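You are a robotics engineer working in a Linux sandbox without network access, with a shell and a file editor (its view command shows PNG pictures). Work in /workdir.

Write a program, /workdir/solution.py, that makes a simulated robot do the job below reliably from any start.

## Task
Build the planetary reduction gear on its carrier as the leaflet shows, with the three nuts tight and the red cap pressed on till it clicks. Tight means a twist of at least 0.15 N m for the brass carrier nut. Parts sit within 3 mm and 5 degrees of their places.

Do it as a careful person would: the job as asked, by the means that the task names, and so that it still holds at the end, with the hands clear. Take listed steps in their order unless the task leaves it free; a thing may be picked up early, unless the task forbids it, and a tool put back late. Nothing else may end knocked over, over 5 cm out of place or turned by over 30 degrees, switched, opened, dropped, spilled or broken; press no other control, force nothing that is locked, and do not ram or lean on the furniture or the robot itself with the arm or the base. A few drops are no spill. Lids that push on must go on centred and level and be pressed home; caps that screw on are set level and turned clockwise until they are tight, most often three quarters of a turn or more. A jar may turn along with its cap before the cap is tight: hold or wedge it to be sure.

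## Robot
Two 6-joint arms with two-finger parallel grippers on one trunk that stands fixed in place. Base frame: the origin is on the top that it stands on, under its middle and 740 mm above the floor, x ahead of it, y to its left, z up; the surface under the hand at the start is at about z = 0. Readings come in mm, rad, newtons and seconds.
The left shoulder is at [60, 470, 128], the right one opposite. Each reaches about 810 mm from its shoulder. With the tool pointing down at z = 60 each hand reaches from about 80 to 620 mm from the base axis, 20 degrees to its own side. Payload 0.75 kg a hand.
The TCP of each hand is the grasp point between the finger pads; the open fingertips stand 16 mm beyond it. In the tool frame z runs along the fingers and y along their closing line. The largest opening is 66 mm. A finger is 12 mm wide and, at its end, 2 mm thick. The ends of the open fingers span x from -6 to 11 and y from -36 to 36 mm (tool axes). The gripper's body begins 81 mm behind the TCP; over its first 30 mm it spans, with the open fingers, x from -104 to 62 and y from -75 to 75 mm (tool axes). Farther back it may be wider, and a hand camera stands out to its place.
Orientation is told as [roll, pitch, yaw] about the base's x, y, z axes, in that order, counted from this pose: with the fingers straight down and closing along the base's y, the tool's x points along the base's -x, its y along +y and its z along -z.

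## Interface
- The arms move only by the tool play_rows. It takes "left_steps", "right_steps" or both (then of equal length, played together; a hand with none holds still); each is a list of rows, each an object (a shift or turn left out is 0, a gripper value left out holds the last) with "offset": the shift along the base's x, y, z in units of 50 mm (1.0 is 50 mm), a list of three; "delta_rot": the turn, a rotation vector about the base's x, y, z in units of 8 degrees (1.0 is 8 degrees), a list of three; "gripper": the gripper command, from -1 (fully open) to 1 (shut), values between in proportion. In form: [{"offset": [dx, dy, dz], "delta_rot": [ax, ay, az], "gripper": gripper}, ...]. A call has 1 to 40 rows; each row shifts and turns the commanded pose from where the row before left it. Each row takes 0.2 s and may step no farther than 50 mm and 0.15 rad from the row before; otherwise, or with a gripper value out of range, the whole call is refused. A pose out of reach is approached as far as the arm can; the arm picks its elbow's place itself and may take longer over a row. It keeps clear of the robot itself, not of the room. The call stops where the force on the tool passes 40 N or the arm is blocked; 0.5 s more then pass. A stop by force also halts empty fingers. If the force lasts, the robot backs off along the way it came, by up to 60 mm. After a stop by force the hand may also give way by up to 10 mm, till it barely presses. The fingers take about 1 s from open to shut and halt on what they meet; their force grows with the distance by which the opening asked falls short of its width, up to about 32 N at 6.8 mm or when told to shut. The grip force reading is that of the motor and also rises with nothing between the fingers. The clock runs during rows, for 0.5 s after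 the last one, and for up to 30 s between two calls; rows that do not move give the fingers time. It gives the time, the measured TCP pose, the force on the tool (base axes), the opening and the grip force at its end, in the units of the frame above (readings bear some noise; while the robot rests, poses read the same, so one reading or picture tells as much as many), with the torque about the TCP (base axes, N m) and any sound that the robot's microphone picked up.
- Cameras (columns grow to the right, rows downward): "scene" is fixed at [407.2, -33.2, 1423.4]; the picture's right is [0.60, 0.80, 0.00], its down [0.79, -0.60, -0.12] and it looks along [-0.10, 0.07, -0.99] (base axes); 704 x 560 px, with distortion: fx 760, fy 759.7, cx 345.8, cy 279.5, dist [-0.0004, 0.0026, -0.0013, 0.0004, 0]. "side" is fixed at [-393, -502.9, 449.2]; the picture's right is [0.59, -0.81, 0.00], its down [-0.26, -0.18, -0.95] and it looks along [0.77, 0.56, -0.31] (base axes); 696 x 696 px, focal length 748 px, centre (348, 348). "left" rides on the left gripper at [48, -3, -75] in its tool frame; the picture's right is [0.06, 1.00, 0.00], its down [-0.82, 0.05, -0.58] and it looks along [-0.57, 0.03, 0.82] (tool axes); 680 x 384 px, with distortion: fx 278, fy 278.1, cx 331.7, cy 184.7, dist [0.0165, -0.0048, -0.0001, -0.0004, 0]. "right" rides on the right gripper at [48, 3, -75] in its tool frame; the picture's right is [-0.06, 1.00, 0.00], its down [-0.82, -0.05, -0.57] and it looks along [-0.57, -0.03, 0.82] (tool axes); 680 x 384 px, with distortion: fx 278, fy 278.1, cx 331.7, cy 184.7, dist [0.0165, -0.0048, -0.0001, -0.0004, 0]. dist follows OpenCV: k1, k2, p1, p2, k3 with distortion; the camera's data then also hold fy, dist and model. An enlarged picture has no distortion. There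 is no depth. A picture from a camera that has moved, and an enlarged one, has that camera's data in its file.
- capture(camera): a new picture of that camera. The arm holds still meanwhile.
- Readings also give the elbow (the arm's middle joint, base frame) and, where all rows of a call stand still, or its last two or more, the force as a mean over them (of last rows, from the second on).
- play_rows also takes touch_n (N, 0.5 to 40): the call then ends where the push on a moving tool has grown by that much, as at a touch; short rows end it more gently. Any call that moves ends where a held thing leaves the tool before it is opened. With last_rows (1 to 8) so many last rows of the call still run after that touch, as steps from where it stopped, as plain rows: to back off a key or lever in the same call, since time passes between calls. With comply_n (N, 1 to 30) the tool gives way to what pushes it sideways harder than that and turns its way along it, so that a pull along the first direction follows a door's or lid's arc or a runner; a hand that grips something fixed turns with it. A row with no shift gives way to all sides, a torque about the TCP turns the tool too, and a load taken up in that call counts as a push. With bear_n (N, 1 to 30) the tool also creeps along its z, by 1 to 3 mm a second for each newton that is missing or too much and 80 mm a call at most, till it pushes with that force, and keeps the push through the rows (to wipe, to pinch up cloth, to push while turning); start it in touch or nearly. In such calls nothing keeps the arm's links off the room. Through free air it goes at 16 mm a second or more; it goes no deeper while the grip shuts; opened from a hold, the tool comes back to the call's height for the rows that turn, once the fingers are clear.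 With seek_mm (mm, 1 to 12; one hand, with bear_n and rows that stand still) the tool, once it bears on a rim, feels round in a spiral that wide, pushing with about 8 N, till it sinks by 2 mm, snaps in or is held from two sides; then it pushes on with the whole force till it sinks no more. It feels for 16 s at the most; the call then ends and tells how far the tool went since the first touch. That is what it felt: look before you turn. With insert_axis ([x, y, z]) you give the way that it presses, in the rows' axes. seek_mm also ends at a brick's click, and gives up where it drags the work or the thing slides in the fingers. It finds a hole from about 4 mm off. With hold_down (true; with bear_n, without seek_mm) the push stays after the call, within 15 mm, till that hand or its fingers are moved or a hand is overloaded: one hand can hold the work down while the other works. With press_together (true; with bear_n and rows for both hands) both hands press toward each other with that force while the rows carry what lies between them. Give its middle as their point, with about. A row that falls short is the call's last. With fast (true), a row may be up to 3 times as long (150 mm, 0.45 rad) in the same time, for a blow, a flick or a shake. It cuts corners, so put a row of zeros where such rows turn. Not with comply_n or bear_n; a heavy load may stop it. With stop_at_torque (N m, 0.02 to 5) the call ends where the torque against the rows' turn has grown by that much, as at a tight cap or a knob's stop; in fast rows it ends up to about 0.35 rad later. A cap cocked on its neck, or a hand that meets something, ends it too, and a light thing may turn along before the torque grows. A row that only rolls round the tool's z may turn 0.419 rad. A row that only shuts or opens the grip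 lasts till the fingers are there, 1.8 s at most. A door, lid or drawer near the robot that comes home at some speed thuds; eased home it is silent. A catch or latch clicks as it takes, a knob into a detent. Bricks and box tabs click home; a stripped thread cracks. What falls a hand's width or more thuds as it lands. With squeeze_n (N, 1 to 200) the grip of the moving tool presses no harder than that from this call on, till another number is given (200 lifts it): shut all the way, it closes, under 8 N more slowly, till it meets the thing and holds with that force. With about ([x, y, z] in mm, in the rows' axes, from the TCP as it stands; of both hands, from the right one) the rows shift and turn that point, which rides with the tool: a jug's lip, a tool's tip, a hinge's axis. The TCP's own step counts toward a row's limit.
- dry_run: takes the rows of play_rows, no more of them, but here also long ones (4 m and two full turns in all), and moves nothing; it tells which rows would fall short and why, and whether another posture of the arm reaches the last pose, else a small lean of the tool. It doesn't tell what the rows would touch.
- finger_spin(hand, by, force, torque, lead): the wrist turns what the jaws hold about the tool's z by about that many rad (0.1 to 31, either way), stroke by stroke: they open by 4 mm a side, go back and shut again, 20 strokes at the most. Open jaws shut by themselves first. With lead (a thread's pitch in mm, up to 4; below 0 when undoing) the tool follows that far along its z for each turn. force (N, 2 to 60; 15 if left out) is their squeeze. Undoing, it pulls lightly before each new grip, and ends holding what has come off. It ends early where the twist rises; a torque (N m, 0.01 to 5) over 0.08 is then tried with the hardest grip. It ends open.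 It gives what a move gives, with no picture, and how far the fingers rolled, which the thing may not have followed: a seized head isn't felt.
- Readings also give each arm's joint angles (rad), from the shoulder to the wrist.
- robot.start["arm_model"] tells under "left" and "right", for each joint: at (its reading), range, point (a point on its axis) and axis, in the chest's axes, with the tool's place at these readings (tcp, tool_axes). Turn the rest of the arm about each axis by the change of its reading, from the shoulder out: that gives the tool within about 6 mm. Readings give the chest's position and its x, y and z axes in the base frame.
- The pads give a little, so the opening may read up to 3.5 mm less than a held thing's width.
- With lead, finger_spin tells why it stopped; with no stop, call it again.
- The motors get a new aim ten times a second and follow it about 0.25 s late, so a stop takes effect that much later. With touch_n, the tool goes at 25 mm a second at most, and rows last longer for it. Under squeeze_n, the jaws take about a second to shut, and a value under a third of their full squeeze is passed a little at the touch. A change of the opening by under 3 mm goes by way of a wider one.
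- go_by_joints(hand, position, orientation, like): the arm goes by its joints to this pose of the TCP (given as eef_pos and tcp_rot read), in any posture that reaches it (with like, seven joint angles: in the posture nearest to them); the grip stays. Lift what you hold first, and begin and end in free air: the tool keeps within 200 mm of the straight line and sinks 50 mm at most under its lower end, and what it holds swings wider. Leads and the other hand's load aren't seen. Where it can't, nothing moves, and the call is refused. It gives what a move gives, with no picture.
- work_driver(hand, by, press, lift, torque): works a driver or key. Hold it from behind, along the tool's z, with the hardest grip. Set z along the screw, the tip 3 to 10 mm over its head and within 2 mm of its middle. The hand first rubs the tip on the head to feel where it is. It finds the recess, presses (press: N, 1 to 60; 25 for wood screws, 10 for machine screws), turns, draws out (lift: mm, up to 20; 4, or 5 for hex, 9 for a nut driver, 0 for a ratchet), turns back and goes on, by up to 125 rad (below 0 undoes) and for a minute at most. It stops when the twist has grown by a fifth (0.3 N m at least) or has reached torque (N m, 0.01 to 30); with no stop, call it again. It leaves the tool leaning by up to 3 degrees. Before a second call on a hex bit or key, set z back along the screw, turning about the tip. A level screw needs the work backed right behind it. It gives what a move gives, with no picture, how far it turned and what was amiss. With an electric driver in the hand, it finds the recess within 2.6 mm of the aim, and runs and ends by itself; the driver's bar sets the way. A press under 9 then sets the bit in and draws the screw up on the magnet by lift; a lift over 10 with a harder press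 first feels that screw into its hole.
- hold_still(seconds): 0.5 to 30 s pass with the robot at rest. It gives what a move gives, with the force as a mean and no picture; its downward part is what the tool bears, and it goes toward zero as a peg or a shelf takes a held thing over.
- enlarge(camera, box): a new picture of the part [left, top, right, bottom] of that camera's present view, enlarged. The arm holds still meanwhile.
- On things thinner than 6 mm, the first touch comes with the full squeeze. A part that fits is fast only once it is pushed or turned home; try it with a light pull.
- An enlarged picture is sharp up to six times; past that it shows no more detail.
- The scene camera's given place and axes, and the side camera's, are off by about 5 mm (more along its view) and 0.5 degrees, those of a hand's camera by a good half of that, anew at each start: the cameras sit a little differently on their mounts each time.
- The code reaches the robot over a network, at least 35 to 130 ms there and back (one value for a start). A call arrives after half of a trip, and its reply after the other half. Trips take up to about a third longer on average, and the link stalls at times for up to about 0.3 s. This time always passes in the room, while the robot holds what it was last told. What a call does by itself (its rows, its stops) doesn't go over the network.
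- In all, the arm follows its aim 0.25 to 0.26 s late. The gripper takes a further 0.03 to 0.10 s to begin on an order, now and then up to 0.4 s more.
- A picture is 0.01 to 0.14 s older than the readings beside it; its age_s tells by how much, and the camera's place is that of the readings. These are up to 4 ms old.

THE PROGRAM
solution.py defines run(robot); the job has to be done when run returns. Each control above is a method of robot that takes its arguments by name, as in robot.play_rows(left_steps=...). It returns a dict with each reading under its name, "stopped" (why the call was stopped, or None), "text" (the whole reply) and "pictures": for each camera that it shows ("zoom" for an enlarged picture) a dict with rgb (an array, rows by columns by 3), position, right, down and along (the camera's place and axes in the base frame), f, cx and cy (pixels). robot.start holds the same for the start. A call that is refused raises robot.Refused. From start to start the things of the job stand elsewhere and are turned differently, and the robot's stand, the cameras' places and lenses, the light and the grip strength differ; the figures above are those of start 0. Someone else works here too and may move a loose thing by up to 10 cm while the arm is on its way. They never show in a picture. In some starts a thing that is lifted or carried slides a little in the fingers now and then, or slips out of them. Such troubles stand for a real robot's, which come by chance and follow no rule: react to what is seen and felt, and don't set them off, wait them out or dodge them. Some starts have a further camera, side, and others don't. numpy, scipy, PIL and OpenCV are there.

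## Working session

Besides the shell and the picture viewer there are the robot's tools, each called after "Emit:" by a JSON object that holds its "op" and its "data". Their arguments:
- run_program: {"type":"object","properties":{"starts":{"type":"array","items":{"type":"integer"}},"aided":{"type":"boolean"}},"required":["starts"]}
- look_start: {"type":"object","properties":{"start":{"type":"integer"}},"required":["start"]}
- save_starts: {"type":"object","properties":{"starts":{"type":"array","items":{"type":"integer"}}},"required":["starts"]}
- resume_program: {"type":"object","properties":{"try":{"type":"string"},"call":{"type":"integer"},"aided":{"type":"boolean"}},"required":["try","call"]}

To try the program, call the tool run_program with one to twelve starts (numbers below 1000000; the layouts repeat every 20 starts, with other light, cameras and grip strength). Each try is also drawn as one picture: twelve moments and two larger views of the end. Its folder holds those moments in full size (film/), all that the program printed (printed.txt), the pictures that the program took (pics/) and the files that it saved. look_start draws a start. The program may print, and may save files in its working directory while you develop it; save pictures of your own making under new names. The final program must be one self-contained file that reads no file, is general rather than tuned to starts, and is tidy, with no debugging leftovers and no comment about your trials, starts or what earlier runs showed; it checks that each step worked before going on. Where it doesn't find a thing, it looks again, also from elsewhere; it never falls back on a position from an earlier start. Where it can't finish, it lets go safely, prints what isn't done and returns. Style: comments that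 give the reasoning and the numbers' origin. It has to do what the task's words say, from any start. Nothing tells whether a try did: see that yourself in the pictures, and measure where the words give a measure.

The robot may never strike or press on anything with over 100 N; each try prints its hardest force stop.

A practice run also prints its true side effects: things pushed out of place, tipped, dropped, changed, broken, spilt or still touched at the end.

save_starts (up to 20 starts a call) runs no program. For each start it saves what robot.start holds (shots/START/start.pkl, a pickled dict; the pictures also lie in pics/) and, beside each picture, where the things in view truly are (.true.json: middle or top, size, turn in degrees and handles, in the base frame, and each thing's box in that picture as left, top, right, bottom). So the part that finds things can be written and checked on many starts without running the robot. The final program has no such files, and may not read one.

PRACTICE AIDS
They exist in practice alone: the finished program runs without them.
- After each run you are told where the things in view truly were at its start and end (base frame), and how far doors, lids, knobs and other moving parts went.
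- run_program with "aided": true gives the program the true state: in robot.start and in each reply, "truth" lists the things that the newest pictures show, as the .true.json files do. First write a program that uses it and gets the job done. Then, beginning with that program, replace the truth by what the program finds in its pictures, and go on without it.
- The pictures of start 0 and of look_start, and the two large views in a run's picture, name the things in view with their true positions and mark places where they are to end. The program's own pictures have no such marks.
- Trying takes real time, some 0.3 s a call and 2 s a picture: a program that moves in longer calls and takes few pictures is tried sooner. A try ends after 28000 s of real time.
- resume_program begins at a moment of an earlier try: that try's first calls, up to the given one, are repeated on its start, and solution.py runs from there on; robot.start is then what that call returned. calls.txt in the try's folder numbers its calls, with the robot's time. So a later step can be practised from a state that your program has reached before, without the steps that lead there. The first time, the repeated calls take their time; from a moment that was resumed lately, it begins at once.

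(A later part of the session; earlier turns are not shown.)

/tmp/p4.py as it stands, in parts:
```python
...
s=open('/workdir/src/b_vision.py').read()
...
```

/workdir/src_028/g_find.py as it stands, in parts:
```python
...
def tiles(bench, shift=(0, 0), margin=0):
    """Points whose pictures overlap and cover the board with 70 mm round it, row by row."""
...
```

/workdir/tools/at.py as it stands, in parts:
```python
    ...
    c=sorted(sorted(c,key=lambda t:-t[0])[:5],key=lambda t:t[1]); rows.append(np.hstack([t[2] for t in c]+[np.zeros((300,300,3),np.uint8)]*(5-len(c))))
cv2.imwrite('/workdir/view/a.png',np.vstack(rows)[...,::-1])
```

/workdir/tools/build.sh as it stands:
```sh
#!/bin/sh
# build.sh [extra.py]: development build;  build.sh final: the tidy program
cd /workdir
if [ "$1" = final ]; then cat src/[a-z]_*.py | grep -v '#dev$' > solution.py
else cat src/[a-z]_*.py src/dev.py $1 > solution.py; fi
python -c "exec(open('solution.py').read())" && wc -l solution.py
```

Emit:
{"op": "run_program", "data": {"starts": [140,142,146,147,150,152,154,156,158,159]}}

```text
start 140: the program ran to its end; ended at 1590 s after 804 calls; force stops 0; side effects: none; picture: runs/028_start140/film.png
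truly, at the start (base frame, mm): planet pin middle [500.0, -156.0, 18.0], turned 43.0 degrees; brass planet washer middle [295.0, -5.0, 23.0], turned -90.0 degrees; needle roller cage middle [193.0, 386.0, 20.0], turned 65.0 degrees; planet gear middle [290.0, 464.0, 20.0], turned 129.0 degrees; planet pin middle [184.0, -14.0, 30.0], turned 88.0 degrees; brass planet washer middle [295.0, -63.0, 23.0], turned -90.0 degrees; needle roller cage middle [371.0, 94.0, 20.0], turned 3.0 degrees; planet gear middle [292.0, 381.0, 20.0], turned 65.0 degrees; planet pin middle [376.0, -178.0, 30.0], turned 28.0 degrees; brass planet washer middle [295.0, -121.0, 23.0], turned -90.0 degrees; needle roller cage middle [154.0, 251.0, 9.0], turned -92.0 degrees; planet gear middle [217.0, 461.0, 20.0], turned 38.0 degrees; copper thrust ring middle [420.0, 85.0, 23.0], turned -90.0 degrees; sun gear middle [420.0, 175.0, 29.0], turned -90.0 degrees; annulus gear middle [397.0, 330.0, 22.0], turned -90.0 degrees; carrier cover middle [403.0, -35.0, 30.0], turned -90.0 degrees
truly, at the end (base frame, mm): planet pin middle [240.0, 95.0, 50.0], turned -70.0 degrees; brass planet washer middle [301.0, 130.0, 44.0], turned -158.0 degrees; needle roller cage middle [240.0, 165.0, 53.0], turned 145.0 degrees; planet gear middle [241.0, 165.0, 53.0], turned -52.0 degrees; planet pin middle [301.0, 129.0, 50.0], turned 61.0 degrees; brass planet washer middle [241.0, 166.0, 44.0], turned -94.0 degrees; needle roller cage middle [301.0, 129.0, 53.0], turned 150.0 degrees; planet gear middle [301.0, 129.0, 53.0], turned 129.0 degrees; planet pin middle [240.0, 165.0, 50.0], turned 89.0 degrees; brass planet washer middle [240.0, 95.0, 44.0], turned 19.0 degrees; needle roller cage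 middle [240.0, 94.0, 53.0], turned -176.0 degrees; planet gear middle [240.0, 94.0, 53.0], turned -115.0 degrees; copper thrust ring middle [260.0, 130.0, 44.0], turned 39.0 degrees; sun gear middle [260.0, 130.0, 62.0], turned 84.0 degrees; annulus gear middle [262.0, 129.0, 52.0], turned 57.0 degrees; carrier cover middle [260.0, 130.0, 71.0], turned 150.0 degrees
Setback: the cage lies otherwise than it seemed
Setback: the annulus is no longer where it was
The gear is built: the three nuts are tight and the cap has clicked.

start 142: the program ran to its end; ended at 1438 s after 763 calls; force stops 0; side effects: none; picture: runs/028_start142/film.png
truly, at the start (base frame, mm): planet pin middle [249.0, -231.0, 30.0], turned 72.0 degrees; brass planet washer middle [345.0, -5.0, 23.0], turned -90.0 degrees; needle roller cage middle [262.0, 334.0, 20.0], turned 21.0 degrees; planet gear middle [184.0, -31.0, 8.0], turned -79.0 degrees; planet pin middle [199.0, -166.0, 18.0], turned 106.0 degrees; brass planet washer middle [345.0, -63.0, 23.0], turned -90.0 degrees; needle roller cage middle [424.0, 158.0, 20.0], turned 62.0 degrees; planet gear middle [202.0, 461.0, 8.0], turned 94.0 degrees; planet pin middle [206.0, -89.0, 6.0], turned 70.0 degrees; brass planet washer middle [345.0, -121.0, 23.0], turned -90.0 degrees; needle roller cage middle [478.0, 141.0, 20.0], turned 110.0 degrees; planet gear middle [276.0, 509.0, 16.0], turned -150.0 degrees; copper thrust ring middle [470.0, 85.0, 23.0], turned -90.0 degrees; sun gear middle [213.0, 277.0, 25.0], turned -113.0 degrees; annulus gear middle [447.0, 330.0, 22.0], turned -90.0 degrees; carrier cover middle [453.0, -35.0, 30.0], turned -90.0 degrees
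truly, at the end (base frame, mm): planet pin middle [290.0, 164.0, 50.0], turned 163.0 degrees; brass planet washer middle [350.0, 130.0, 44.0], turned 96.0 degrees; needle roller cage middle [290.0, 165.0, 53.0], turned -35.0 degrees; planet gear middle [350.0, 131.0, 53.0], turned -101.0 degrees; planet pin middle [351.0, 130.0, 50.0], turned 39.0 degrees; brass planet washer middle [290.0, 164.0, 44.0], turned -83.0 degrees; needle roller cage middle [350.0, 130.0, 53.0], turned -97.0 degrees; planet gear middle [291.0, 94.0, 53.0], turned -11.0 degrees; planet pin middle [290.0, 95.0, 50.0], turned 103.0 degrees; brass planet washer middle [290.0, 95.0, 44.0], turned 34.0 degrees; needle roller cage middle [291.0, 95.0, 53.0], turned -82.0 degrees; planet gear middle [290.0, 164.0, 53.0], turned 75.0 degrees; copper thrust ring middle [310.0, 130.0, 44.0], turned -39.0 degrees; sun gear middle [310.0, 129.0, 62.0], turned -50.0 degrees; annulus gear middle [311.0, 130.0, 52.0], turned 132.0 degrees; carrier cover middle [309.0, 130.0, 71.0], turned 150.0 degrees
Setback: the sun is no longer where it was
The gear is built: the three nuts are tight and the cap has clicked.

start 146: the program ran to its end; ended at 1383 s after 731 calls; force stops 0; side effects: none; picture: runs/028_start146/film.png
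truly, at the start (base frame, mm): planet pin middle [204.0, -230.0, 6.0], turned 88.0 degrees; brass planet washer middle [345.0, -55.0, 23.0], turned -90.0 degrees; needle roller cage middle [510.0, 155.0, 20.0], turned -117.0 degrees; planet gear middle [230.0, 450.0, 17.0], turned 12.0 degrees; planet pin middle [182.0, -102.0, 18.0], turned -156.0 degrees; brass planet washer middle [345.0, -113.0, 23.0], turned -90.0 degrees; needle roller cage middle [364.0, 412.0, 20.0], turned -2.0 degrees; planet gear middle [327.0, 332.0, 20.0], turned 136.0 degrees; planet pin middle [195.0, 114.0, 18.0], turned -37.0 degrees; brass planet washer middle [345.0, -171.0, 23.0], turned -90.0 degrees; needle roller cage middle [205.0, 289.0, 8.0], turned -147.0 degrees; planet gear middle [456.0, 386.0, 20.0], turned -66.0 degrees; copper thrust ring middle [470.0, 35.0, 23.0], turned -90.0 degrees; sun gear middle [255.0, 221.0, 29.0], turned 154.0 degrees; annulus gear middle [447.0, 280.0, 22.0], turned -90.0 degrees; carrier cover middle [453.0, -85.0, 30.0], turned -90.0 degrees
truly, at the end (base frame, mm): planet pin middle [290.0, 45.0, 50.0], turned -50.0 degrees; brass planet washer middle [351.0, 80.0, 44.0], turned -175.0 degrees; needle roller cage middle [290.0, 45.0, 53.0], turned -9.0 degrees; planet gear middle [291.0, 45.0, 53.0], turned -88.0 degrees; planet pin middle [290.0, 115.0, 50.0], turned 142.0 degrees; brass planet washer middle [290.0, 115.0, 44.0], turned -91.0 degrees; needle roller cage middle [350.0, 80.0, 53.0], turned 96.0 degrees; planet gear middle [350.0, 80.0, 53.0], turned -158.0 degrees; planet pin middle [351.0, 80.0, 50.0], turned 12.0 degrees; brass planet washer middle [290.0, 45.0, 44.0], turned 3.0 degrees; needle roller cage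 middle [290.0, 114.0, 53.0], turned -43.0 degrees; planet gear middle [289.0, 114.0, 53.0], turned 136.0 degrees; copper thrust ring middle [310.0, 80.0, 44.0], turned -53.0 degrees; sun gear middle [310.0, 79.0, 62.0], turned 46.0 degrees; annulus gear middle [310.0, 79.0, 52.0], turned 88.0 degrees; carrier cover middle [310.0, 80.0, 71.0], turned 30.0 degrees
Setback: the nut is no longer where it was
The gear is built: the three nuts are tight and the cap has clicked.

start 147: the program ran to its end; ended at 1358 s after 694 calls; force stops 0; side effects: none; picture: runs/028_start147/film.png
truly, at the start (base frame, mm): planet pin middle [202.0, -316.0, 18.0], turned 27.0 degrees; brass planet washer middle [295.0, -55.0, 23.0], turned -90.0 degrees; needle roller cage middle [212.0, 428.0, 20.0], turned 155.0 degrees; planet gear middle [264.0, 258.0, 20.0], turned 94.0 degrees; planet pin middle [155.0, 73.0, 18.0], turned -88.0 degrees; brass planet washer middle [295.0, -113.0, 23.0], turned -90.0 degrees; needle roller cage middle [358.0, 142.0, 20.0], turned 6.0 degrees; planet gear middle [190.0, 276.0, 20.0], turned 25.0 degrees; planet pin middle [199.0, -133.0, 30.0], turned 37.0 degrees; brass planet washer middle [295.0, -171.0, 23.0], turned -90.0 degrees; needle roller cage middle [334.0, 422.0, 20.0], turned 67.0 degrees; planet gear middle [168.0, 197.0, 17.0], turned -26.0 degrees; copper thrust ring middle [420.0, 35.0, 23.0], turned -90.0 degrees; sun gear middle [435.0, 170.0, 29.0], turned -177.0 degrees; annulus gear middle [397.0, 280.0, 22.0], turned -90.0 degrees; carrier cover middle [403.0, -85.0, 30.0], turned -90.0 degrees
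truly, at the end (base frame, mm): planet pin middle [240.0, 45.0, 50.0], turned 174.0 degrees; brass planet washer middle [301.0, 79.0, 44.0], turned -173.0 degrees; needle roller cage middle [240.0, 45.0, 53.0], turned 68.0 degrees; planet gear middle [300.0, 80.0, 53.0], turned 151.0 degrees; planet pin middle [301.0, 80.0, 50.0], turned -59.0 degrees; brass planet washer middle [240.0, 114.0, 44.0], turned -78.0 degrees; needle roller cage middle [300.0, 80.0, 53.0], turned -160.0 degrees; planet gear middle [241.0, 45.0, 53.0], turned -7.0 degrees; planet pin middle [240.0, 114.0, 50.0], turned 118.0 degrees; brass planet washer middle [240.0, 45.0, 44.0], turned 18.0 degrees; needle roller cage middle [239.0, 114.0, 53.0], turned 68.0 degrees; planet gear middle [240.0, 114.0, 53.0], turned 127.0 degrees; copper thrust ring middle [260.0, 80.0, 44.0], turned -43.0 degrees; sun gear middle [260.0, 80.0, 62.0], turned -56.0 degrees; annulus gear middle [261.0, 79.0, 52.0], turned 133.0 degrees; carrier cover middle [261.0, 79.0, 71.0], turned 30.0 degrees
Setback: the nut lies otherwise than it seemed
The gear is built: the three nuts are tight and the cap has clicked.

start 150: the program ran to its end; ended at 1359 s after 713 calls; force stops 0; side effects: none; picture: runs/028_start150/film.png
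truly, at the start (base frame, mm): planet pin middle [226.0, -23.0, 30.0], turned 74.0 degrees; brass planet washer middle [345.0, -5.0, 23.0], turned -90.0 degrees; needle roller cage middle [253.0, 327.0, 20.0], turned -68.0 degrees; planet gear middle [196.0, 306.0, 8.0], turned -2.0 degrees; planet pin middle [214.0, 198.0, 18.0], turned 24.0 degrees; brass planet washer middle [345.0, -63.0, 23.0], turned -90.0 degrees; needle roller cage middle [315.0, 453.0, 20.0], turned 86.0 degrees; planet gear middle [192.0, 374.0, 8.0], turned 95.0 degrees; planet pin middle [225.0, -254.0, 18.0], turned -13.0 degrees; brass planet washer middle [345.0, -121.0, 23.0], turned -90.0 degrees; needle roller cage middle [255.0, 432.0, 20.0], turned 54.0 degrees; planet gear middle [425.0, 431.0, 20.0], turned 94.0 degrees; copper thrust ring middle [470.0, 85.0, 23.0], turned -90.0 degrees; sun gear middle [434.0, 220.0, 29.0], turned 0.0 degrees; annulus gear middle [447.0, 330.0, 22.0], turned -90.0 degrees; carrier cover middle [453.0, -35.0, 30.0], turned -90.0 degrees
truly, at the end (base frame, mm): planet pin middle [290.0, 164.0, 50.0], turned -113.0 degrees; brass planet washer middle [351.0, 130.0, 44.0], turned 177.0 degrees; needle roller cage middle [350.0, 129.0, 53.0], turned -74.0 degrees; planet gear middle [291.0, 164.0, 53.0], turned 114.0 degrees; planet pin middle [351.0, 129.0, 50.0], turned 73.0 degrees; brass planet washer middle [291.0, 165.0, 44.0], turned -90.0 degrees; needle roller cage middle [291.0, 164.0, 53.0], turned 117.0 degrees; planet gear middle [290.0, 95.0, 53.0], turned -19.0 degrees; planet pin middle [290.0, 94.0, 50.0], turned 16.0 degrees; brass planet washer middle [290.0, 95.0, 44.0], turned 40.0 degrees; needle roller cage middle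 [290.0, 95.0, 53.0], turned -90.0 degrees; planet gear middle [350.0, 128.0, 53.0], turned 158.0 degrees; copper thrust ring middle [310.0, 129.0, 44.0], turned 173.0 degrees; sun gear middle [310.0, 129.0, 62.0], turned -66.0 degrees; annulus gear middle [310.0, 129.0, 52.0], turned 11.0 degrees; carrier cover middle [311.0, 128.0, 71.0], turned 150.0 degrees
Setback: the annulus is no longer where it was
The gear is built: the three nuts are tight and the cap has clicked.

start 152: the program ran to its end; ended at 1308 s after 680 calls; force stops 0; side effects: none; picture: runs/028_start152/film.png
truly, at the start (base frame, mm): planet pin middle [257.0, -252.0, 30.0], turned -112.0 degrees; brass planet washer middle [295.0, -55.0, 23.0], turned -90.0 degrees; needle roller cage middle [220.0, 358.0, 20.0], turned -163.0 degrees; planet gear middle [322.0, 386.0, 20.0], turned 89.0 degrees; planet pin middle [135.0, -115.0, 18.0], turned -122.0 degrees; brass planet washer middle [295.0, -113.0, 23.0], turned -90.0 degrees; needle roller cage middle [363.0, 37.0, 20.0], turned 116.0 degrees; planet gear middle [199.0, 455.0, 18.0], turned 102.0 degrees; planet pin middle [328.0, -105.0, 30.0], turned -76.0 degrees; brass planet washer middle [295.0, -171.0, 23.0], turned -90.0 degrees; needle roller cage middle [297.0, 280.0, 20.0], turned -170.0 degrees; planet gear middle [136.0, 86.0, 8.0], turned 98.0 degrees; copper thrust ring middle [420.0, 35.0, 23.0], turned -90.0 degrees; sun gear middle [375.0, 117.0, 29.0], turned -16.0 degrees; annulus gear middle [397.0, 280.0, 22.0], turned -90.0 degrees; carrier cover middle [403.0, -85.0, 30.0], turned -90.0 degrees
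truly, at the end (base frame, mm): planet pin middle [240.0, 45.0, 50.0], turned 42.0 degrees; brass planet washer middle [300.0, 80.0, 44.0], turned -175.0 degrees; needle roller cage middle [240.0, 44.0, 53.0], turned 130.0 degrees; planet gear middle [240.0, 114.0, 53.0], turned -65.0 degrees; planet pin middle [301.0, 80.0, 50.0], turned -160.0 degrees; brass planet washer middle [240.0, 114.0, 44.0], turned -83.0 degrees; needle roller cage middle [240.0, 115.0, 53.0], turned -83.0 degrees; planet gear middle [240.0, 45.0, 53.0], turned 2.0 degrees; planet pin middle [240.0, 115.0, 50.0], turned -48.0 degrees; brass planet washer middle [240.0, 45.0, 44.0], turned 172.0 degrees; needle roller cage middle [301.0, 79.0, 53.0], turned -132.0 degrees; planet gear middle [301.0, 79.0, 53.0], turned 137.0 degrees; copper thrust ring middle [260.0, 80.0, 44.0], turned -163.0 degrees; sun gear middle [260.0, 80.0, 62.0], turned -172.0 degrees; annulus gear middle [260.0, 79.0, 52.0], turned 177.0 degrees; carrier cover middle [261.0, 80.0, 71.0], turned 29.0 degrees
Setback: stopped in row 9 (left hand): the held thing left the tool; the commanded pose is now the measured one
Setback: the planet is no longer where it was
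Setback: the nut lies otherwise than it seemed
The gear is built: the three nuts are tight and the cap has clicked.

start 154: the program ran to its end; ended at 1457 s after 730 calls; force stops 0; side effects: none; picture: runs/028_start154/film.png
truly, at the start (base frame, mm): planet pin middle [191.0, 305.0, 18.0], turned -78.0 degrees; brass planet washer middle [345.0, -5.0, 23.0], turned -90.0 degrees; needle roller cage middle [417.0, 458.0, 20.0], turned 21.0 degrees; planet gear middle [312.0, 274.0, 20.0], turned -117.0 degrees; planet pin middle [208.0, 134.0, 6.0], turned -132.0 degrees; brass planet washer middle [345.0, -63.0, 23.0], turned -90.0 degrees; needle roller cage middle [251.0, 492.0, 20.0], turned 179.0 degrees; planet gear middle [346.0, 447.0, 20.0], turned -93.0 degrees; planet pin middle [547.0, -131.0, 18.0], turned -83.0 degrees; brass planet washer middle [345.0, -121.0, 23.0], turned -90.0 degrees; needle roller cage middle [210.0, 79.0, 8.0], turned 85.0 degrees; planet gear middle [204.0, 438.0, 8.0], turned 175.0 degrees; copper thrust ring middle [470.0, 85.0, 23.0], turned -90.0 degrees; sun gear middle [498.0, 188.0, 29.0], turned -173.0 degrees; annulus gear middle [447.0, 330.0, 22.0], turned -90.0 degrees; carrier cover middle [453.0, -35.0, 30.0], turned -90.0 degrees
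truly, at the end (base frame, mm): planet pin middle [351.0, 129.0, 50.0], turned 11.0 degrees; brass planet washer middle [351.0, 130.0, 44.0], turned 113.0 degrees; needle roller cage middle [291.0, 165.0, 53.0], turned 79.0 degrees; planet gear middle [352.0, 129.0, 53.0], turned -75.0 degrees; planet pin middle [290.0, 95.0, 50.0], turned 62.0 degrees; brass planet washer middle [291.0, 165.0, 44.0], turned -83.0 degrees; needle roller cage middle [290.0, 95.0, 53.0], turned 74.0 degrees; planet gear middle [291.0, 165.0, 53.0], turned 83.0 degrees; planet pin middle [290.0, 165.0, 50.0], turned -40.0 degrees; brass planet washer middle [290.0, 95.0, 44.0], turned 32.0 degrees; needle roller cage middle [352.0, 129.0, 53.0], turned -130.0 degrees; planet gear middle [291.0, 95.0, 53.0], turned 39.0 degrees; copper thrust ring middle [310.0, 130.0, 44.0], turned -169.0 degrees; sun gear middle [311.0, 129.0, 62.0], turned -149.0 degrees; annulus gear middle [312.0, 129.0, 52.0], turned 132.0 degrees; carrier cover middle [310.0, 129.0, 71.0], turned 150.0 degrees
The gear is built: the three nuts are tight and the cap has clicked.

start 156: the program ran to its end; ended at 1480 s after 815 calls; force stops 0; side effects: none; picture: runs/028_start156/film.png
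truly, at the start (base frame, mm): planet pin middle [359.0, 212.0, 30.0], turned 11.0 degrees; brass planet washer middle [295.0, -55.0, 23.0], turned -90.0 degrees; needle roller cage middle [160.0, 363.0, 8.0], turned 58.0 degrees; planet gear middle [207.0, 425.0, 20.0], turned -7.0 degrees; planet pin middle [200.0, -74.0, 30.0], turned 14.0 degrees; brass planet washer middle [295.0, -113.0, 23.0], turned -90.0 degrees; needle roller cage middle [308.0, 222.0, 20.0], turned 21.0 degrees; planet gear middle [153.0, 117.0, 8.0], turned 136.0 degrees; planet pin middle [252.0, -20.0, 30.0], turned 1.0 degrees; brass planet washer middle [295.0, -171.0, 23.0], turned -90.0 degrees; needle roller cage middle [412.0, 174.0, 20.0], turned -91.0 degrees; planet gear middle [167.0, 225.0, 17.0], turned -100.0 degrees; copper thrust ring middle [420.0, 35.0, 23.0], turned -90.0 degrees; sun gear middle [390.0, 93.0, 29.0], turned -4.0 degrees; annulus gear middle [424.0, 375.0, 22.0], turned -84.0 degrees; carrier cover middle [403.0, -85.0, 30.0], turned -90.0 degrees
truly, at the end (base frame, mm): planet pin middle [301.0, 80.0, 50.0], turned 17.0 degrees; brass planet washer middle [300.0, 80.0, 44.0], turned -158.0 degrees; needle roller cage middle [240.0, 45.0, 53.0], turned -43.0 degrees; planet gear middle [240.0, 45.0, 53.0], turned -138.0 degrees; planet pin middle [240.0, 45.0, 50.0], turned 111.0 degrees; brass planet washer middle [240.0, 115.0, 44.0], turned -82.0 degrees; needle roller cage middle [241.0, 114.0, 53.0], turned -29.0 degrees; planet gear middle [301.0, 80.0, 53.0], turned -24.0 degrees; planet pin middle [240.0, 114.0, 50.0], turned -151.0 degrees; brass planet washer middle [241.0, 45.0, 44.0], turned 27.0 degrees; needle roller cage middle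 [301.0, 80.0, 53.0], turned -93.0 degrees; planet gear middle [240.0, 114.0, 53.0], turned 40.0 degrees; copper thrust ring middle [261.0, 80.0, 44.0], turned -167.0 degrees; sun gear middle [260.0, 79.0, 62.0], turned -150.0 degrees; annulus gear middle [260.0, 79.0, 52.0], turned 93.0 degrees; carrier cover middle [260.0, 79.0, 71.0], turned 150.0 degrees
The gear is built: the three nuts are tight and the cap has clicked.

start 158: the program ran to its end; ended at 1293 s after 696 calls; force stops 0; side effects: none; picture: runs/028_start158/film.png
truly, at the start (base frame, mm): planet pin middle [308.0, -35.0, 30.0], turned -136.0 degrees; brass planet washer middle [345.0, -5.0, 23.0], turned -90.0 degrees; needle roller cage middle [418.0, 151.0, 20.0], turned -127.0 degrees; planet gear middle [198.0, 105.0, 8.0], turned 176.0 degrees; planet pin middle [506.0, 56.0, 30.0], turned -87.0 degrees; brass planet washer middle [345.0, -63.0, 23.0], turned -90.0 degrees; needle roller cage middle [357.0, 433.0, 20.0], turned -23.0 degrees; planet gear middle [223.0, 495.0, 17.0], turned -42.0 degrees; planet pin middle [322.0, -247.0, 18.0], turned 84.0 degrees; brass planet washer middle [345.0, -121.0, 23.0], turned -90.0 degrees; needle roller cage middle [235.0, 302.0, 20.0], turned 160.0 degrees; planet gear middle [233.0, 366.0, 20.0], turned -109.0 degrees; copper thrust ring middle [470.0, 85.0, 23.0], turned -90.0 degrees; sun gear middle [470.0, 175.0, 29.0], turned -90.0 degrees; annulus gear middle [447.0, 330.0, 22.0], turned -90.0 degrees; carrier cover middle [453.0, -35.0, 30.0], turned -90.0 degrees
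truly, at the end (base frame, mm): planet pin middle [351.0, 129.0, 50.0], turned 106.0 degrees; brass planet washer middle [351.0, 130.0, 44.0], turned -156.0 degrees; needle roller cage middle [350.0, 129.0, 53.0], turned 9.0 degrees; planet gear middle [350.0, 128.0, 53.0], turned 179.0 degrees; planet pin middle [290.0, 165.0, 50.0], turned -178.0 degrees; brass planet washer middle [290.0, 165.0, 44.0], turned -81.0 degrees; needle roller cage middle [290.0, 95.0, 53.0], turned -158.0 degrees; planet gear middle [289.0, 95.0, 53.0], turned -157.0 degrees; planet pin middle [290.0, 95.0, 50.0], turned -102.0 degrees; brass planet washer middle [289.0, 94.0, 44.0], turned 7.0 degrees; needle roller cage middle [290.0, 165.0, 53.0], turned 175.0 degrees; planet gear middle [291.0, 165.0, 53.0], turned 46.0 degrees; copper thrust ring middle [310.0, 130.0, 44.0], turned -159.0 degrees; sun gear middle [310.0, 130.0, 62.0], turned -31.0 degrees; annulus gear middle [310.0, 129.0, 52.0], turned 9.0 degrees; carrier cover middle [310.0, 129.0, 71.0], turned 150.0 degrees
Setback: stopped in row 21 (left hand): the held thing left the tool; the commanded pose is now the measured one
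Setback: the nut is no longer where it was
The gear is built: the three nuts are tight and the cap has clicked.

start 159: the program ran to its end; ended at 1511 s after 787 calls; force stops 0; side effects: none; picture: runs/028_start159/film.png
truly, at the start (base frame, mm): planet pin middle [547.0, -162.0, 18.0], turned -149.0 degrees; brass planet washer middle [345.0, -55.0, 23.0], turned -90.0 degrees; needle roller cage middle [181.0, 197.0, 8.0], turned -18.0 degrees; planet gear middle [193.0, 107.0, 8.0], turned 28.0 degrees; planet pin middle [411.0, -280.0, 30.0], turned 148.0 degrees; brass planet washer middle [345.0, -113.0, 23.0], turned -90.0 degrees; needle roller cage middle [189.0, 3.0, 8.0], turned -166.0 degrees; planet gear middle [388.0, 408.0, 20.0], turned -133.0 degrees; planet pin middle [206.0, -35.0, 6.0], turned 103.0 degrees; brass planet washer middle [345.0, -171.0, 23.0], turned -90.0 degrees; needle roller cage middle [401.0, 119.0, 20.0], turned -33.0 degrees; planet gear middle [308.0, 392.0, 20.0], turned -99.0 degrees; copper thrust ring middle [470.0, 35.0, 23.0], turned -90.0 degrees; sun gear middle [470.0, 125.0, 29.0], turned -90.0 degrees; annulus gear middle [447.0, 280.0, 22.0], turned -90.0 degrees; carrier cover middle [453.0, -85.0, 30.0], turned -90.0 degrees
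truly, at the end (base frame, mm): planet pin middle [290.0, 115.0, 50.0], turned 134.0 degrees; brass planet washer middle [351.0, 80.0, 44.0], turned 134.0 degrees; needle roller cage middle [291.0, 114.0, 53.0], turned -80.0 degrees; planet gear middle [291.0, 114.0, 53.0], turned -41.0 degrees; planet pin middle [350.0, 80.0, 50.0], turned 74.0 degrees; brass planet washer middle [290.0, 114.0, 44.0], turned -125.0 degrees; needle roller cage middle [350.0, 79.0, 53.0], turned -26.0 degrees; planet gear middle [350.0, 78.0, 53.0], turned -64.0 degrees; planet pin middle [290.0, 45.0, 50.0], turned -161.0 degrees; brass planet washer middle [290.0, 45.0, 44.0], turned -152.0 degrees; needle roller cage middle [290.0, 44.0, 53.0], turned 172.0 degrees; planet gear middle [289.0, 45.0, 53.0], turned -174.0 degrees; copper thrust ring middle [310.0, 80.0, 44.0], turned -177.0 degrees; sun gear middle [310.0, 79.0, 62.0], turned -177.0 degrees; annulus gear middle [311.0, 79.0, 52.0], turned -155.0 degrees; carrier cover middle [310.0, 80.0, 71.0], turned -90.0 degrees
Setback: stopped in row 10 (left hand): the held thing left the tool; the commanded pose is now the measured one
Setback: stopped in row 9 (left hand): the held thing left the tool; the commanded pose is now the measured one
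Setback: the cap lies otherwise than it seemed
The gear is built: the three nuts are tight and the cap has clicked.
```

```bash
cd /workdir; ls runs/028_start140 runs/028_start140/film; python -c "
from PIL import Image
im=Image.open('runs/028_start140/film.png'); print(im.size)"; ls runs/028_start140/pics | tail -5; tail -12 runs/028_start140/calls.txt | cut -c1-220
```

```text
runs/028_start140:
calls.txt
film
film.png
pics
printed.txt
solution.py

runs/028_start140/film:
00_0s.png
01_40s.png
02_91s.png
03_162s.png
04_242s.png
05_396s.png
06_548s.png
07_833s.png
08_976s.png
09_1141s.png
10_1408s.png
11_1590s.png
(1280, 1000)
848_zoom.png
849_zoom.json
849_zoom.png
856_zoom.json
856_zoom.png
793 1571.4 s play_rows
794 1572.4 s play_rows
795 1574.0 s play_rows
796 1574.2 s enlarge
797 1577.7 s play_rows
798 1579.0 s play_rows
799 1580.6 s play_rows
800 1582.2 s play_rows
801 1583.5 s play_rows
802 1584.5 s play_rows
803 1585.9 s play_rows
804 1590.4 s play_rows
```

View /workdir/runs/028_start140/film.png

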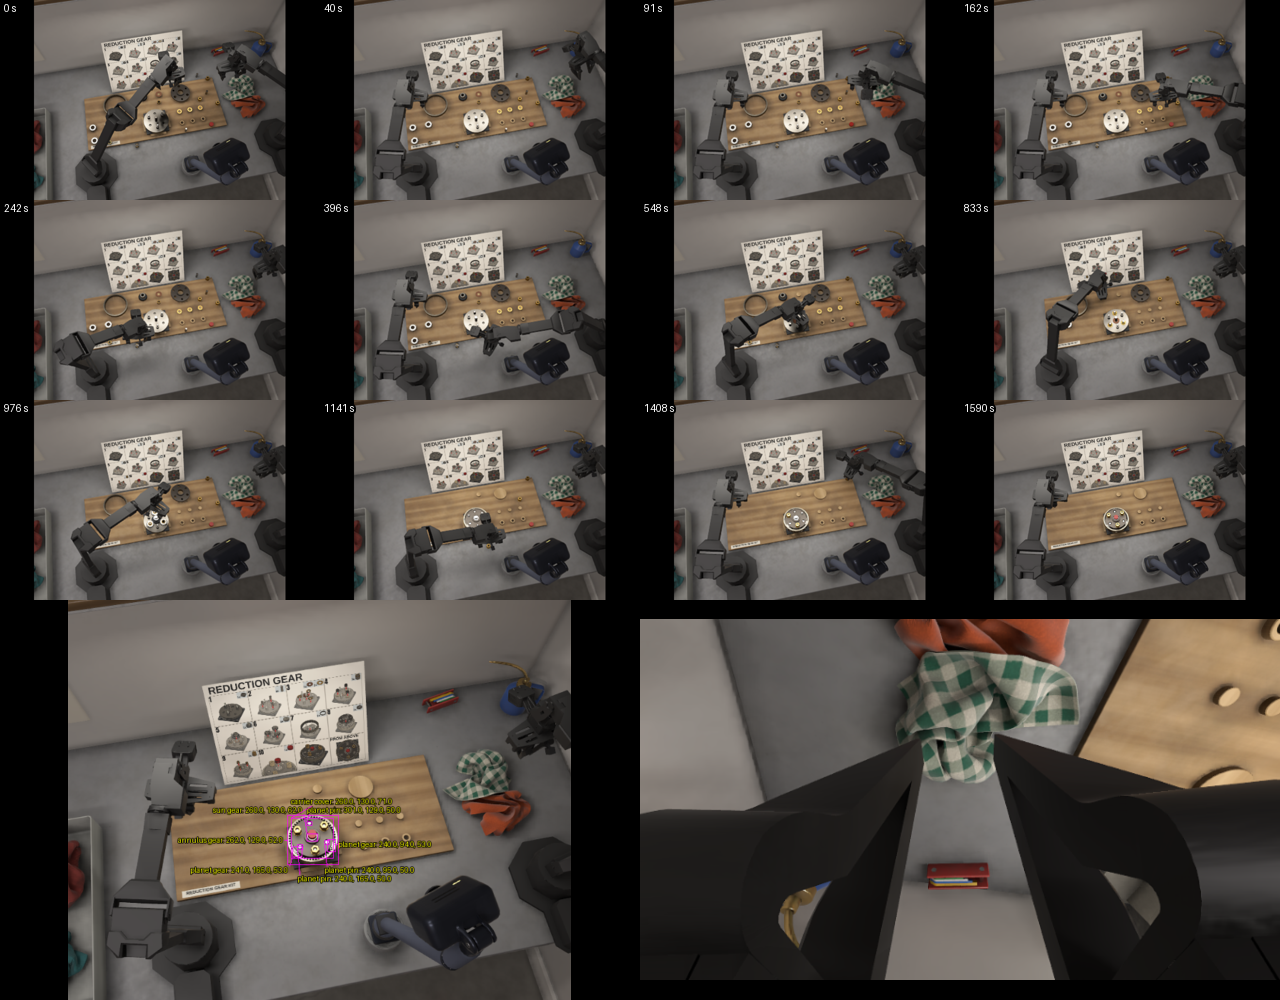

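```bash
cd /workdir; cat > /tmp/m1.py <<'E'
import glob,sys,cv2,numpy as np
run=sys.argv[1]; tiles=[]
for d in sorted(glob.glob(f'/workdir/runs/{run}_start*')):
    p=sorted(glob.glob(d+'/pics/*_zoom.png'),key=lambda s:int(s.split('/')[-1].split('_')[0]))[-1]
    a=cv2.imread(p); h,w=a.shape[:2]; a=a[:,max(0,(w-int(1.3*h))//2):][:,:int(1.3*h)]; a=cv2.resize(a,(390,300))
    cv2.putText(a,d.split('start')[-1],(5,22),0,0.8,(0,255,255),2); tiles.append(a)
while len(tiles)%4: tiles.append(np.zeros_like(tiles[0]))
cv2.imwrite('/workdir/view/a.png',np.vstack([np.hstack(tiles[i:i+4]) for i in range(0,len(tiles),4)]))
E
python /tmp/m1.py 028
```

```text
(no output)
```

View /workdir/view/a.png

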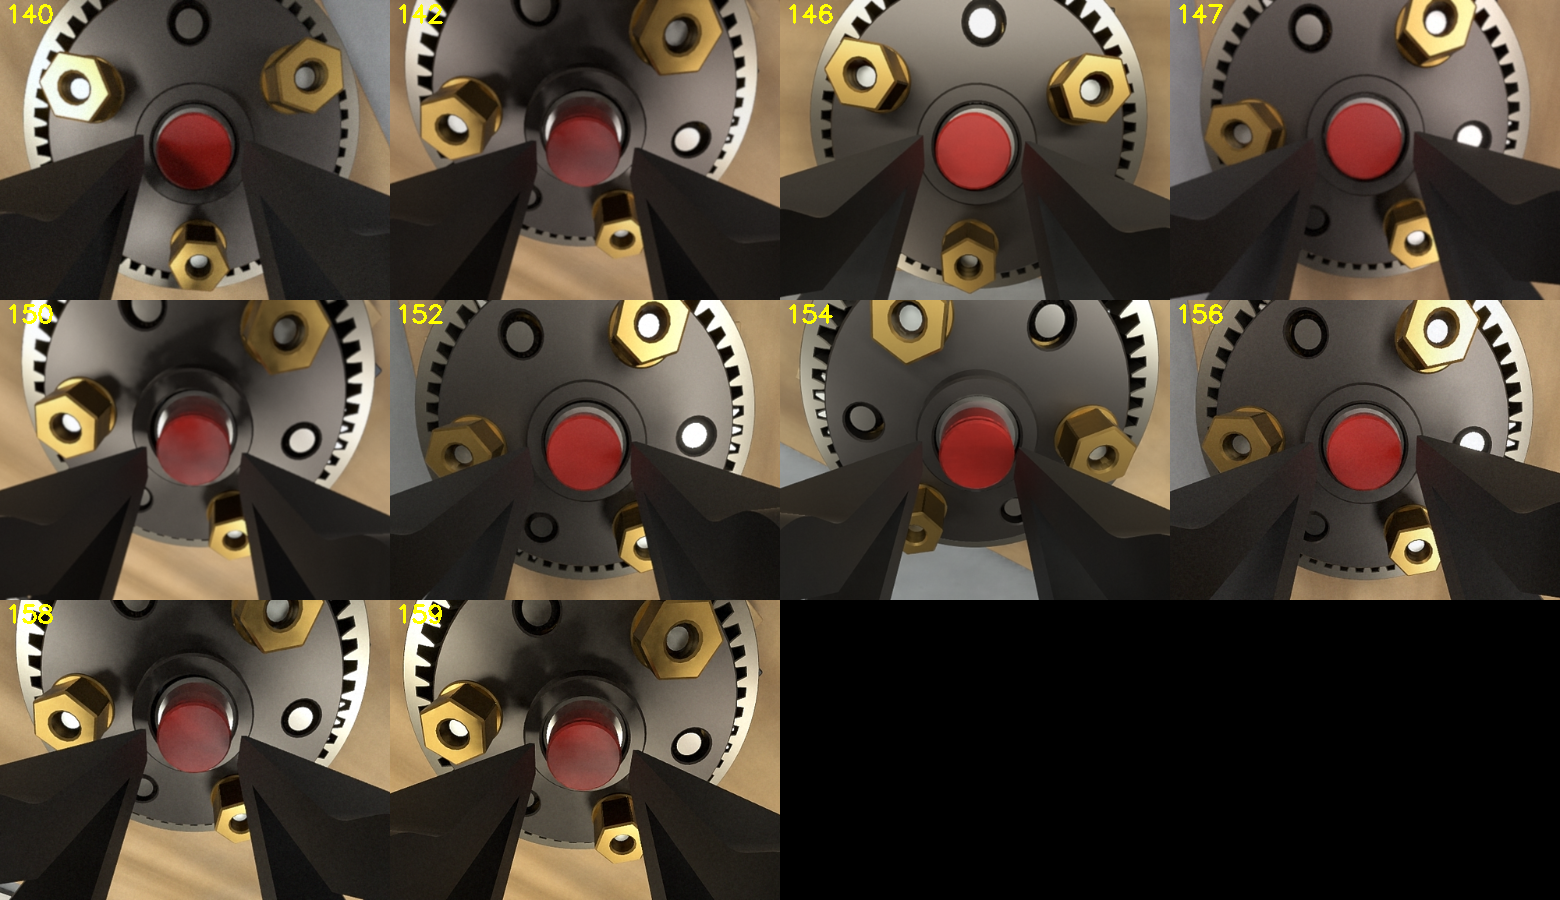

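```bash
cd /workdir; cat /tmp/x_resume.py; cat src/dev.py; grep -n 'FORCED' runs/027_start124/out.txt | tail -2; grep -n 'FORCED' runs/027_start129/out.txt | tail -2; sed -n '396,399p' runs/027_start124/calls.txt;  sed -n '713,716p' runs/027_start129/calls.txt
```

```text
# ---- development only: goes on from a call of an earlier run, right after a drop ----
import os as _os, glob as _glob, re as _re
def run(robot):
    name, call = RESUME[int(_os.getcwd().split('start')[1].split('_')[0])]
    folder = '/workdir/runs/' + name
    first = _pk.load(open(folder + '/log.pkl', 'rb'))['r']; now = robot.start
    for p in first['pictures'].values(): p['rgb'] = cv2.imdecode(p['rgb'], 1)[..., ::-1]
    class Plain:
        start = first; Refused = robot.Refused
        def __getattr__(s, n, r=robot): return getattr(r, n)
    robot = DEV.begin(Plain()); robot.n = call
    path = [f for f in sorted(_glob.glob(folder + '/state*.pkl')) if _pk.load(open(f, 'rb'))['n'] <= call][-1]
    bench, done = DEV.restore(robot, path); n0 = _pk.load(open(path, 'rb'))['n']
    for arm in bench.arms: arm.take_in(now); arm.lose_aim(); arm.load = 0
    lines = [l for l in open(folder + '/out.txt') if n0 <= int(l.split()[0]) <= call]
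    kind = LEAFLET[len(done)].kind
    plan_ = [l for l in lines if ' plan ' in l][0]; at = np.array(_re.search(r'\[(.*)\]', plan_)[1].split(), float)
    part = min((p for p in bench.parts if p.kind is kind and not p.seat), key=lambda p: np.linalg.norm(p.middle - at))
    bench.parts.remove(part)
    if kind in PEGGED and abs(part.T[2, 3] - PEG_TOP) < 3: bench.pegs.append(Ring(part.T, 0, 0.72 * kind.radius, BOARD_TOP - PEG_TOP, 0))
    bench.active = [a for a in bench.arms if a.side == [l for l in lines if ' grasp ' in l][-1].split()[2]][0]
    bench.lost.append((kind, apply(bench.active.tool(), TIP)))
    del LEAFLET[len(done) + STEPS:]
    try:
        persist(bench, recover); build(bench, done); print('done')
    except Trouble as trouble: print('Stopped', trouble)
    persist(bench, clear_hands, tries=3); DEV.end()
STEPS = 3
RESUME = {103: ('019_start103', 224), 110: ('019_start110', 219), 117: ('019_start117', 286), 108: ('019_start108', 161), 113: ('019_start113', 188), 100: ('019_start100', 543), 112: ('019_start112', 580)}


# ---- development only ----
import pickle as _pk, time as _tm
np.set_printoptions(precision=2, suppress=True, linewidth=220)
class _Rec:
    """Wraps the robot and records every call, with pictures."""
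    def __init__(s, robot):
        s._r = robot; s.start = robot.start; s.Refused = robot.Refused; s.n = 0; s.tag = ''; s.clock = robot.start['clock']
        s.f = open('log.pkl', 'wb'); s._put('start', {}, robot.start)
    def _put(s, name, kw, r):
        d = {a: b for a, b in r.items() if a != 'pictures'}
        d['pictures'] = {c: {a: (b if a != 'rgb' else cv2.imencode('.jpg', b[..., ::-1], [cv2.IMWRITE_JPEG_QUALITY, 97, cv2.IMWRITE_JPEG_SAMPLING_FACTOR, cv2.IMWRITE_JPEG_SAMPLING_FACTOR_444])[1]) for a, b in p.items()} for c, p in r.get('pictures', {}).items()}
        _pk.dump({'n': s.n, 'call': name, 'kw': kw, 'r': d, 'tag': s.tag, 'wall': _tm.time(), 'cpu': _tm.process_time()}, s.f); s.f.flush()
        s.clock = r.get('clock', s.clock)
    def __getattr__(s, name):
        fn = getattr(s._r, name)
        def call(**kw):
            r = fn(**kw); s.n += 1; s._put(name, kw, r)
            if name == 'dry_run': DEV.note('  dry', r['text'][:150] if 'short' in r['text'] else 'ok')
            if r.get('stopped'): DEV.note('STOPPED', r['stopped'])
            for l in r.get('text', '').split('\n'):
                if 'heard' in l: DEV.note('SOUND', l[l.index('heard'):][:60])
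            return r
        return call
class _Dev:
    robot = None; out = None
    def begin(s, robot):
        s.robot = _Rec(robot); s.out = open('out.txt', 'w', buffering=1); s.meta = open('views.pkl', 'wb'); s.t0 = _tm.time(); return s.robot
    def note(s, *a):
        a = [round(float(x), 2) if isinstance(x, (float, np.floating)) else x for x in a]
        if s.out: print(s.robot.n, *a, file=s.out)
        elif getattr(s, 'loud', 0): print(*a)
    def view(s, view, arm):
        if s.out: view.n = s.robot.n; _pk.dump(('view', view.n, view.T, arm.side, arm.mount, arm.width), s.meta); s.meta.flush()
    def anchor(s, view):
        if s.out: _pk.dump(('anchor', view.n, view.T), s.meta)
    def step(s, bench, done):
        s.note('==== step', len(done), LEAFLET[len(done)].kind.name, 'clock', s.robot.clock, 'wall', round(_tm.time() - s.t0), 'cpu', round(_tm.process_time()))
        s.robot.tag = '%d %s' % (len(done), LEAFLET[len(done)].kind.name)
        P = lambda L: [(p.kind.name, p.T, LEAFLET.index(p.seat) if p.seat else None) for p in L]
        arms = [{k: v for k, v in a.__dict__.items() if k not in ('robot', 'reply', 'held', 'shunned')} for a in bench.arms]
        _pk.dump(dict(n=s.robot.n, done=len(done), arms=arms, carrier=bench.carrier, leaflet=(bench.leaflet, bench.leaflet_width), parts=P(bench.parts), sockets=P(bench.sockets), pegs=[r.__dict__ for r in bench.pegs], active=bench.arms.index(bench.active)), open('state%02d.pkl' % len(done), 'wb'))
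    def restore(s, robot, path):
        st = _pk.load(open(path, 'rb')); K = {k.name: k for k in KIT}; arms = []
        for d in st['arms']:
            a = Arm.__new__(Arm); a.__dict__.update(d); a.robot = robot; a.held = None; a.shunned = Ring(pose(a.shoulder * (1, 1, 0)), 0, 117, -50, 75); arms.append(a)
        b = Bench(arms); b.carrier = st['carrier']; b.leaflet, b.leaflet_width = st.get('leaflet', (b.leaflet, b.leaflet_width)); b.active = arms[st['active']]
        for name, T, seated in st['parts'] + st['sockets']: b.enter(K[name], T, None if seated is None or seated is False else LEAFLET[seated])
        for d in st['pegs']: r = Ring.__new__(Ring); r.__dict__.update(d); b.pegs.append(r)
        return b, LEAFLET[:st['done']]
    def end(s):
        s.note('==== end clock', s.robot.clock, 'wall', round(_tm.time() - s.t0), 'cpu', round(_tm.process_time())); print('calls', s.robot.n, 'clock', s.robot.clock, 'wall', round(_tm.time() - s.t0))
    def mark(s, view, name, T, text=''):
        if s.out: _pk.dump(('mark', view.n, name, inv(view.T) @ T, text), s.meta); s.meta.flush()
    def found(s, view, tag, found):
        d = lambda f: '%s %s t%d q%.2f s%.2f w%.1f' % (f.kind.name, np.round(f.middle, 1), math.acos(np.clip(f.T[2, 2], -1, 1)) / DEG, f.quality, f.score, f.worth)
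        rest = [f for f in found[1:] if f.kind is not found[0].kind or abs(f.T[:3, 2] @ found[0].T[:3, 2]) < .9 or f.T[2, 2] * found[0].T[2, 2] < -.5 or abs(f.middle[2] - found[0].middle[2]) > 4]
        s.note(tag, 'v%d' % view.n, ' | '.join(d(f) for f in found[:1] + rest[:1]))
        if found: s.mark(view, found[0].kind.name, found[0].T, '%s %.2f' % (tag, found[0].quality))
DEV = _Dev()
262:358 FORCED DROP sun 14 39 [102.32  24.96  80.41] 0.0
292:397 FORCED DROP planet 23 23 [38.82  0.3  45.68] 0.0
280:417 FORCED DROP washer 11 24 [  -0.25 -114.69   30.08] 0.0
548:714 FORCED DROP nut 10 24 [-22.26 -91.02  56.35] 0.0
396 700.8 s play_rows
397 702.2 s play_rows
398 703.2 s play_rows
399 704.2 s play_rows
713 1589.4 s play_rows
714 1590.8 s play_rows
715 1591.8 s play_rows
716 1593.2 s play_rows
```

```bash
cd /workdir; sed -i "s/^RESUME = {/RESUME = {124: ('027_start124', 397), 129: ('027_start129', 714), /; s/^STEPS = 3/STEPS = 2/" /tmp/x_resume.py; tools/build.sh /tmp/x_resume.py
```

```text
2576 solution.py
```

Emit:
{"op": "resume_program", "data": {"try": "027_start124", "call": 397}}

```text
start 124: the program ran to its end; ended at 880 s after 74 calls; force stops 0; side effects: none; picture: runs/029_start124/film.png
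truly, at the start (base frame, mm): planet pin middle [362.0, -235.0, 30.0], turned -45.0 degrees; brass planet washer middle [295.0, -55.0, 23.0], turned -90.0 degrees; needle roller cage middle [288.0, 310.0, 20.0], turned 88.0 degrees; planet gear middle [158.0, 215.0, 14.0], turned -123.0 degrees; planet pin middle [355.0, -270.0, 30.0], turned 84.0 degrees; brass planet washer middle [295.0, -113.0, 23.0], turned -90.0 degrees; needle roller cage middle [328.0, 388.0, 20.0], turned 63.0 degrees; planet gear middle [163.0, 310.0, 15.0], turned 110.0 degrees; planet pin middle [512.0, -171.0, 18.0], turned 167.0 degrees; brass planet washer middle [295.0, -171.0, 23.0], turned -90.0 degrees; needle roller cage middle [403.0, 345.0, 20.0], turned 33.0 degrees; planet gear middle [239.0, 198.0, 20.0], turned -20.0 degrees; copper thrust ring middle [420.0, 35.0, 23.0], turned -90.0 degrees; sun gear middle [420.0, 125.0, 29.0], turned -90.0 degrees; annulus gear middle [401.0, 236.0, 22.0], turned 96.0 degrees; carrier cover middle [403.0, -85.0, 30.0], turned -90.0 degrees
truly, at the end (base frame, mm): planet pin middle [301.0, 80.0, 50.0], turned 101.0 degrees; brass planet washer middle [301.0, 80.0, 44.0], turned 126.0 degrees; needle roller cage middle [240.0, 115.0, 53.0], turned 172.0 degrees; planet gear middle [301.0, 80.0, 53.0], turned -118.0 degrees; planet pin middle [240.0, 45.0, 50.0], turned -48.0 degrees; brass planet washer middle [240.0, 115.0, 44.0], turned -77.0 degrees; needle roller cage middle [241.0, 45.0, 53.0], turned -59.0 degrees; planet gear middle [163.0, 310.0, 15.0], turned 110.0 degrees; planet pin middle [240.0, 115.0, 50.0], turned 127.0 degrees; brass planet washer middle [240.0, 45.0, 44.0], turned 37.0 degrees; needle roller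 cage middle [300.0, 80.0, 53.0], turned 11.0 degrees; planet gear middle [239.0, 114.0, 53.0], turned -50.0 degrees; copper thrust ring middle [260.0, 80.0, 44.0], turned -160.0 degrees; sun gear middle [260.0, 79.0, 62.0], turned 178.0 degrees; annulus gear middle [401.0, 236.0, 22.0], turned 96.0 degrees; carrier cover middle [403.0, -85.0, 30.0], turned -90.0 degrees
done
calls 471 clock 879.9 wall 400
```

Emit:
{"op": "resume_program", "data": {"try": "027_start129", "call": 714}}

```text
start 129: the program ran to its end; ended at 1920 s after 146 calls; force stops 0; side effects: none; picture: runs/030_start129/film.png
truly, at the start (base frame, mm): planet pin middle [450.0, -258.0, 6.0], turned 177.0 degrees; brass planet washer middle [345.0, -5.0, 23.0], turned -90.0 degrees; needle roller cage middle [418.0, 194.0, 20.0], turned -171.0 degrees; planet gear middle [212.0, 387.0, 15.0], turned 1.0 degrees; planet pin middle [235.0, -225.0, 30.0], turned 90.0 degrees; brass planet washer middle [345.0, -63.0, 23.0], turned -90.0 degrees; needle roller cage middle [258.0, 390.0, 20.0], turned -75.0 degrees; planet gear middle [203.0, 323.0, 8.0], turned -40.0 degrees; planet pin middle [197.0, 93.0, 6.0], turned -83.0 degrees; brass planet washer middle [345.0, -121.0, 23.0], turned -90.0 degrees; needle roller cage middle [305.0, 490.0, 20.0], turned -6.0 degrees; planet gear middle [236.0, 479.0, 20.0], turned -17.0 degrees; copper thrust ring middle [470.0, 85.0, 23.0], turned -90.0 degrees; sun gear middle [470.0, 175.0, 29.0], turned -90.0 degrees; annulus gear middle [440.0, 289.0, 22.0], turned -1.0 degrees; carrier cover middle [453.0, -35.0, 30.0], turned -90.0 degrees
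truly, at the end (base frame, mm): planet pin middle [290.0, 94.0, 50.0], turned 17.0 degrees; brass planet washer middle [350.0, 130.0, 44.0], turned -165.0 degrees; needle roller cage middle [351.0, 130.0, 53.0], turned -149.0 degrees; planet gear middle [290.0, 94.0, 53.0], turned -82.0 degrees; planet pin middle [351.0, 130.0, 50.0], turned 134.0 degrees; brass planet washer middle [290.0, 164.0, 44.0], turned -83.0 degrees; needle roller cage middle [289.0, 165.0, 53.0], turned -149.0 degrees; planet gear middle [290.0, 164.0, 53.0], turned 75.0 degrees; planet pin middle [290.0, 165.0, 50.0], turned 110.0 degrees; brass planet washer middle [290.0, 94.0, 44.0], turned 37.0 degrees; needle roller cage middle [290.0, 94.0, 53.0], turned -76.0 degrees; planet gear middle [351.0, 130.0, 53.0], turned -60.0 degrees; copper thrust ring middle [310.0, 130.0, 44.0], turned -174.0 degrees; sun gear middle [310.0, 129.0, 62.0], turned 93.0 degrees; annulus gear middle [311.0, 129.0, 52.0], turned -49.0 degrees; carrier cover middle [309.0, 130.0, 71.0], turned 150.0 degrees
done
calls 860 clock 1919.8 wall 944
```

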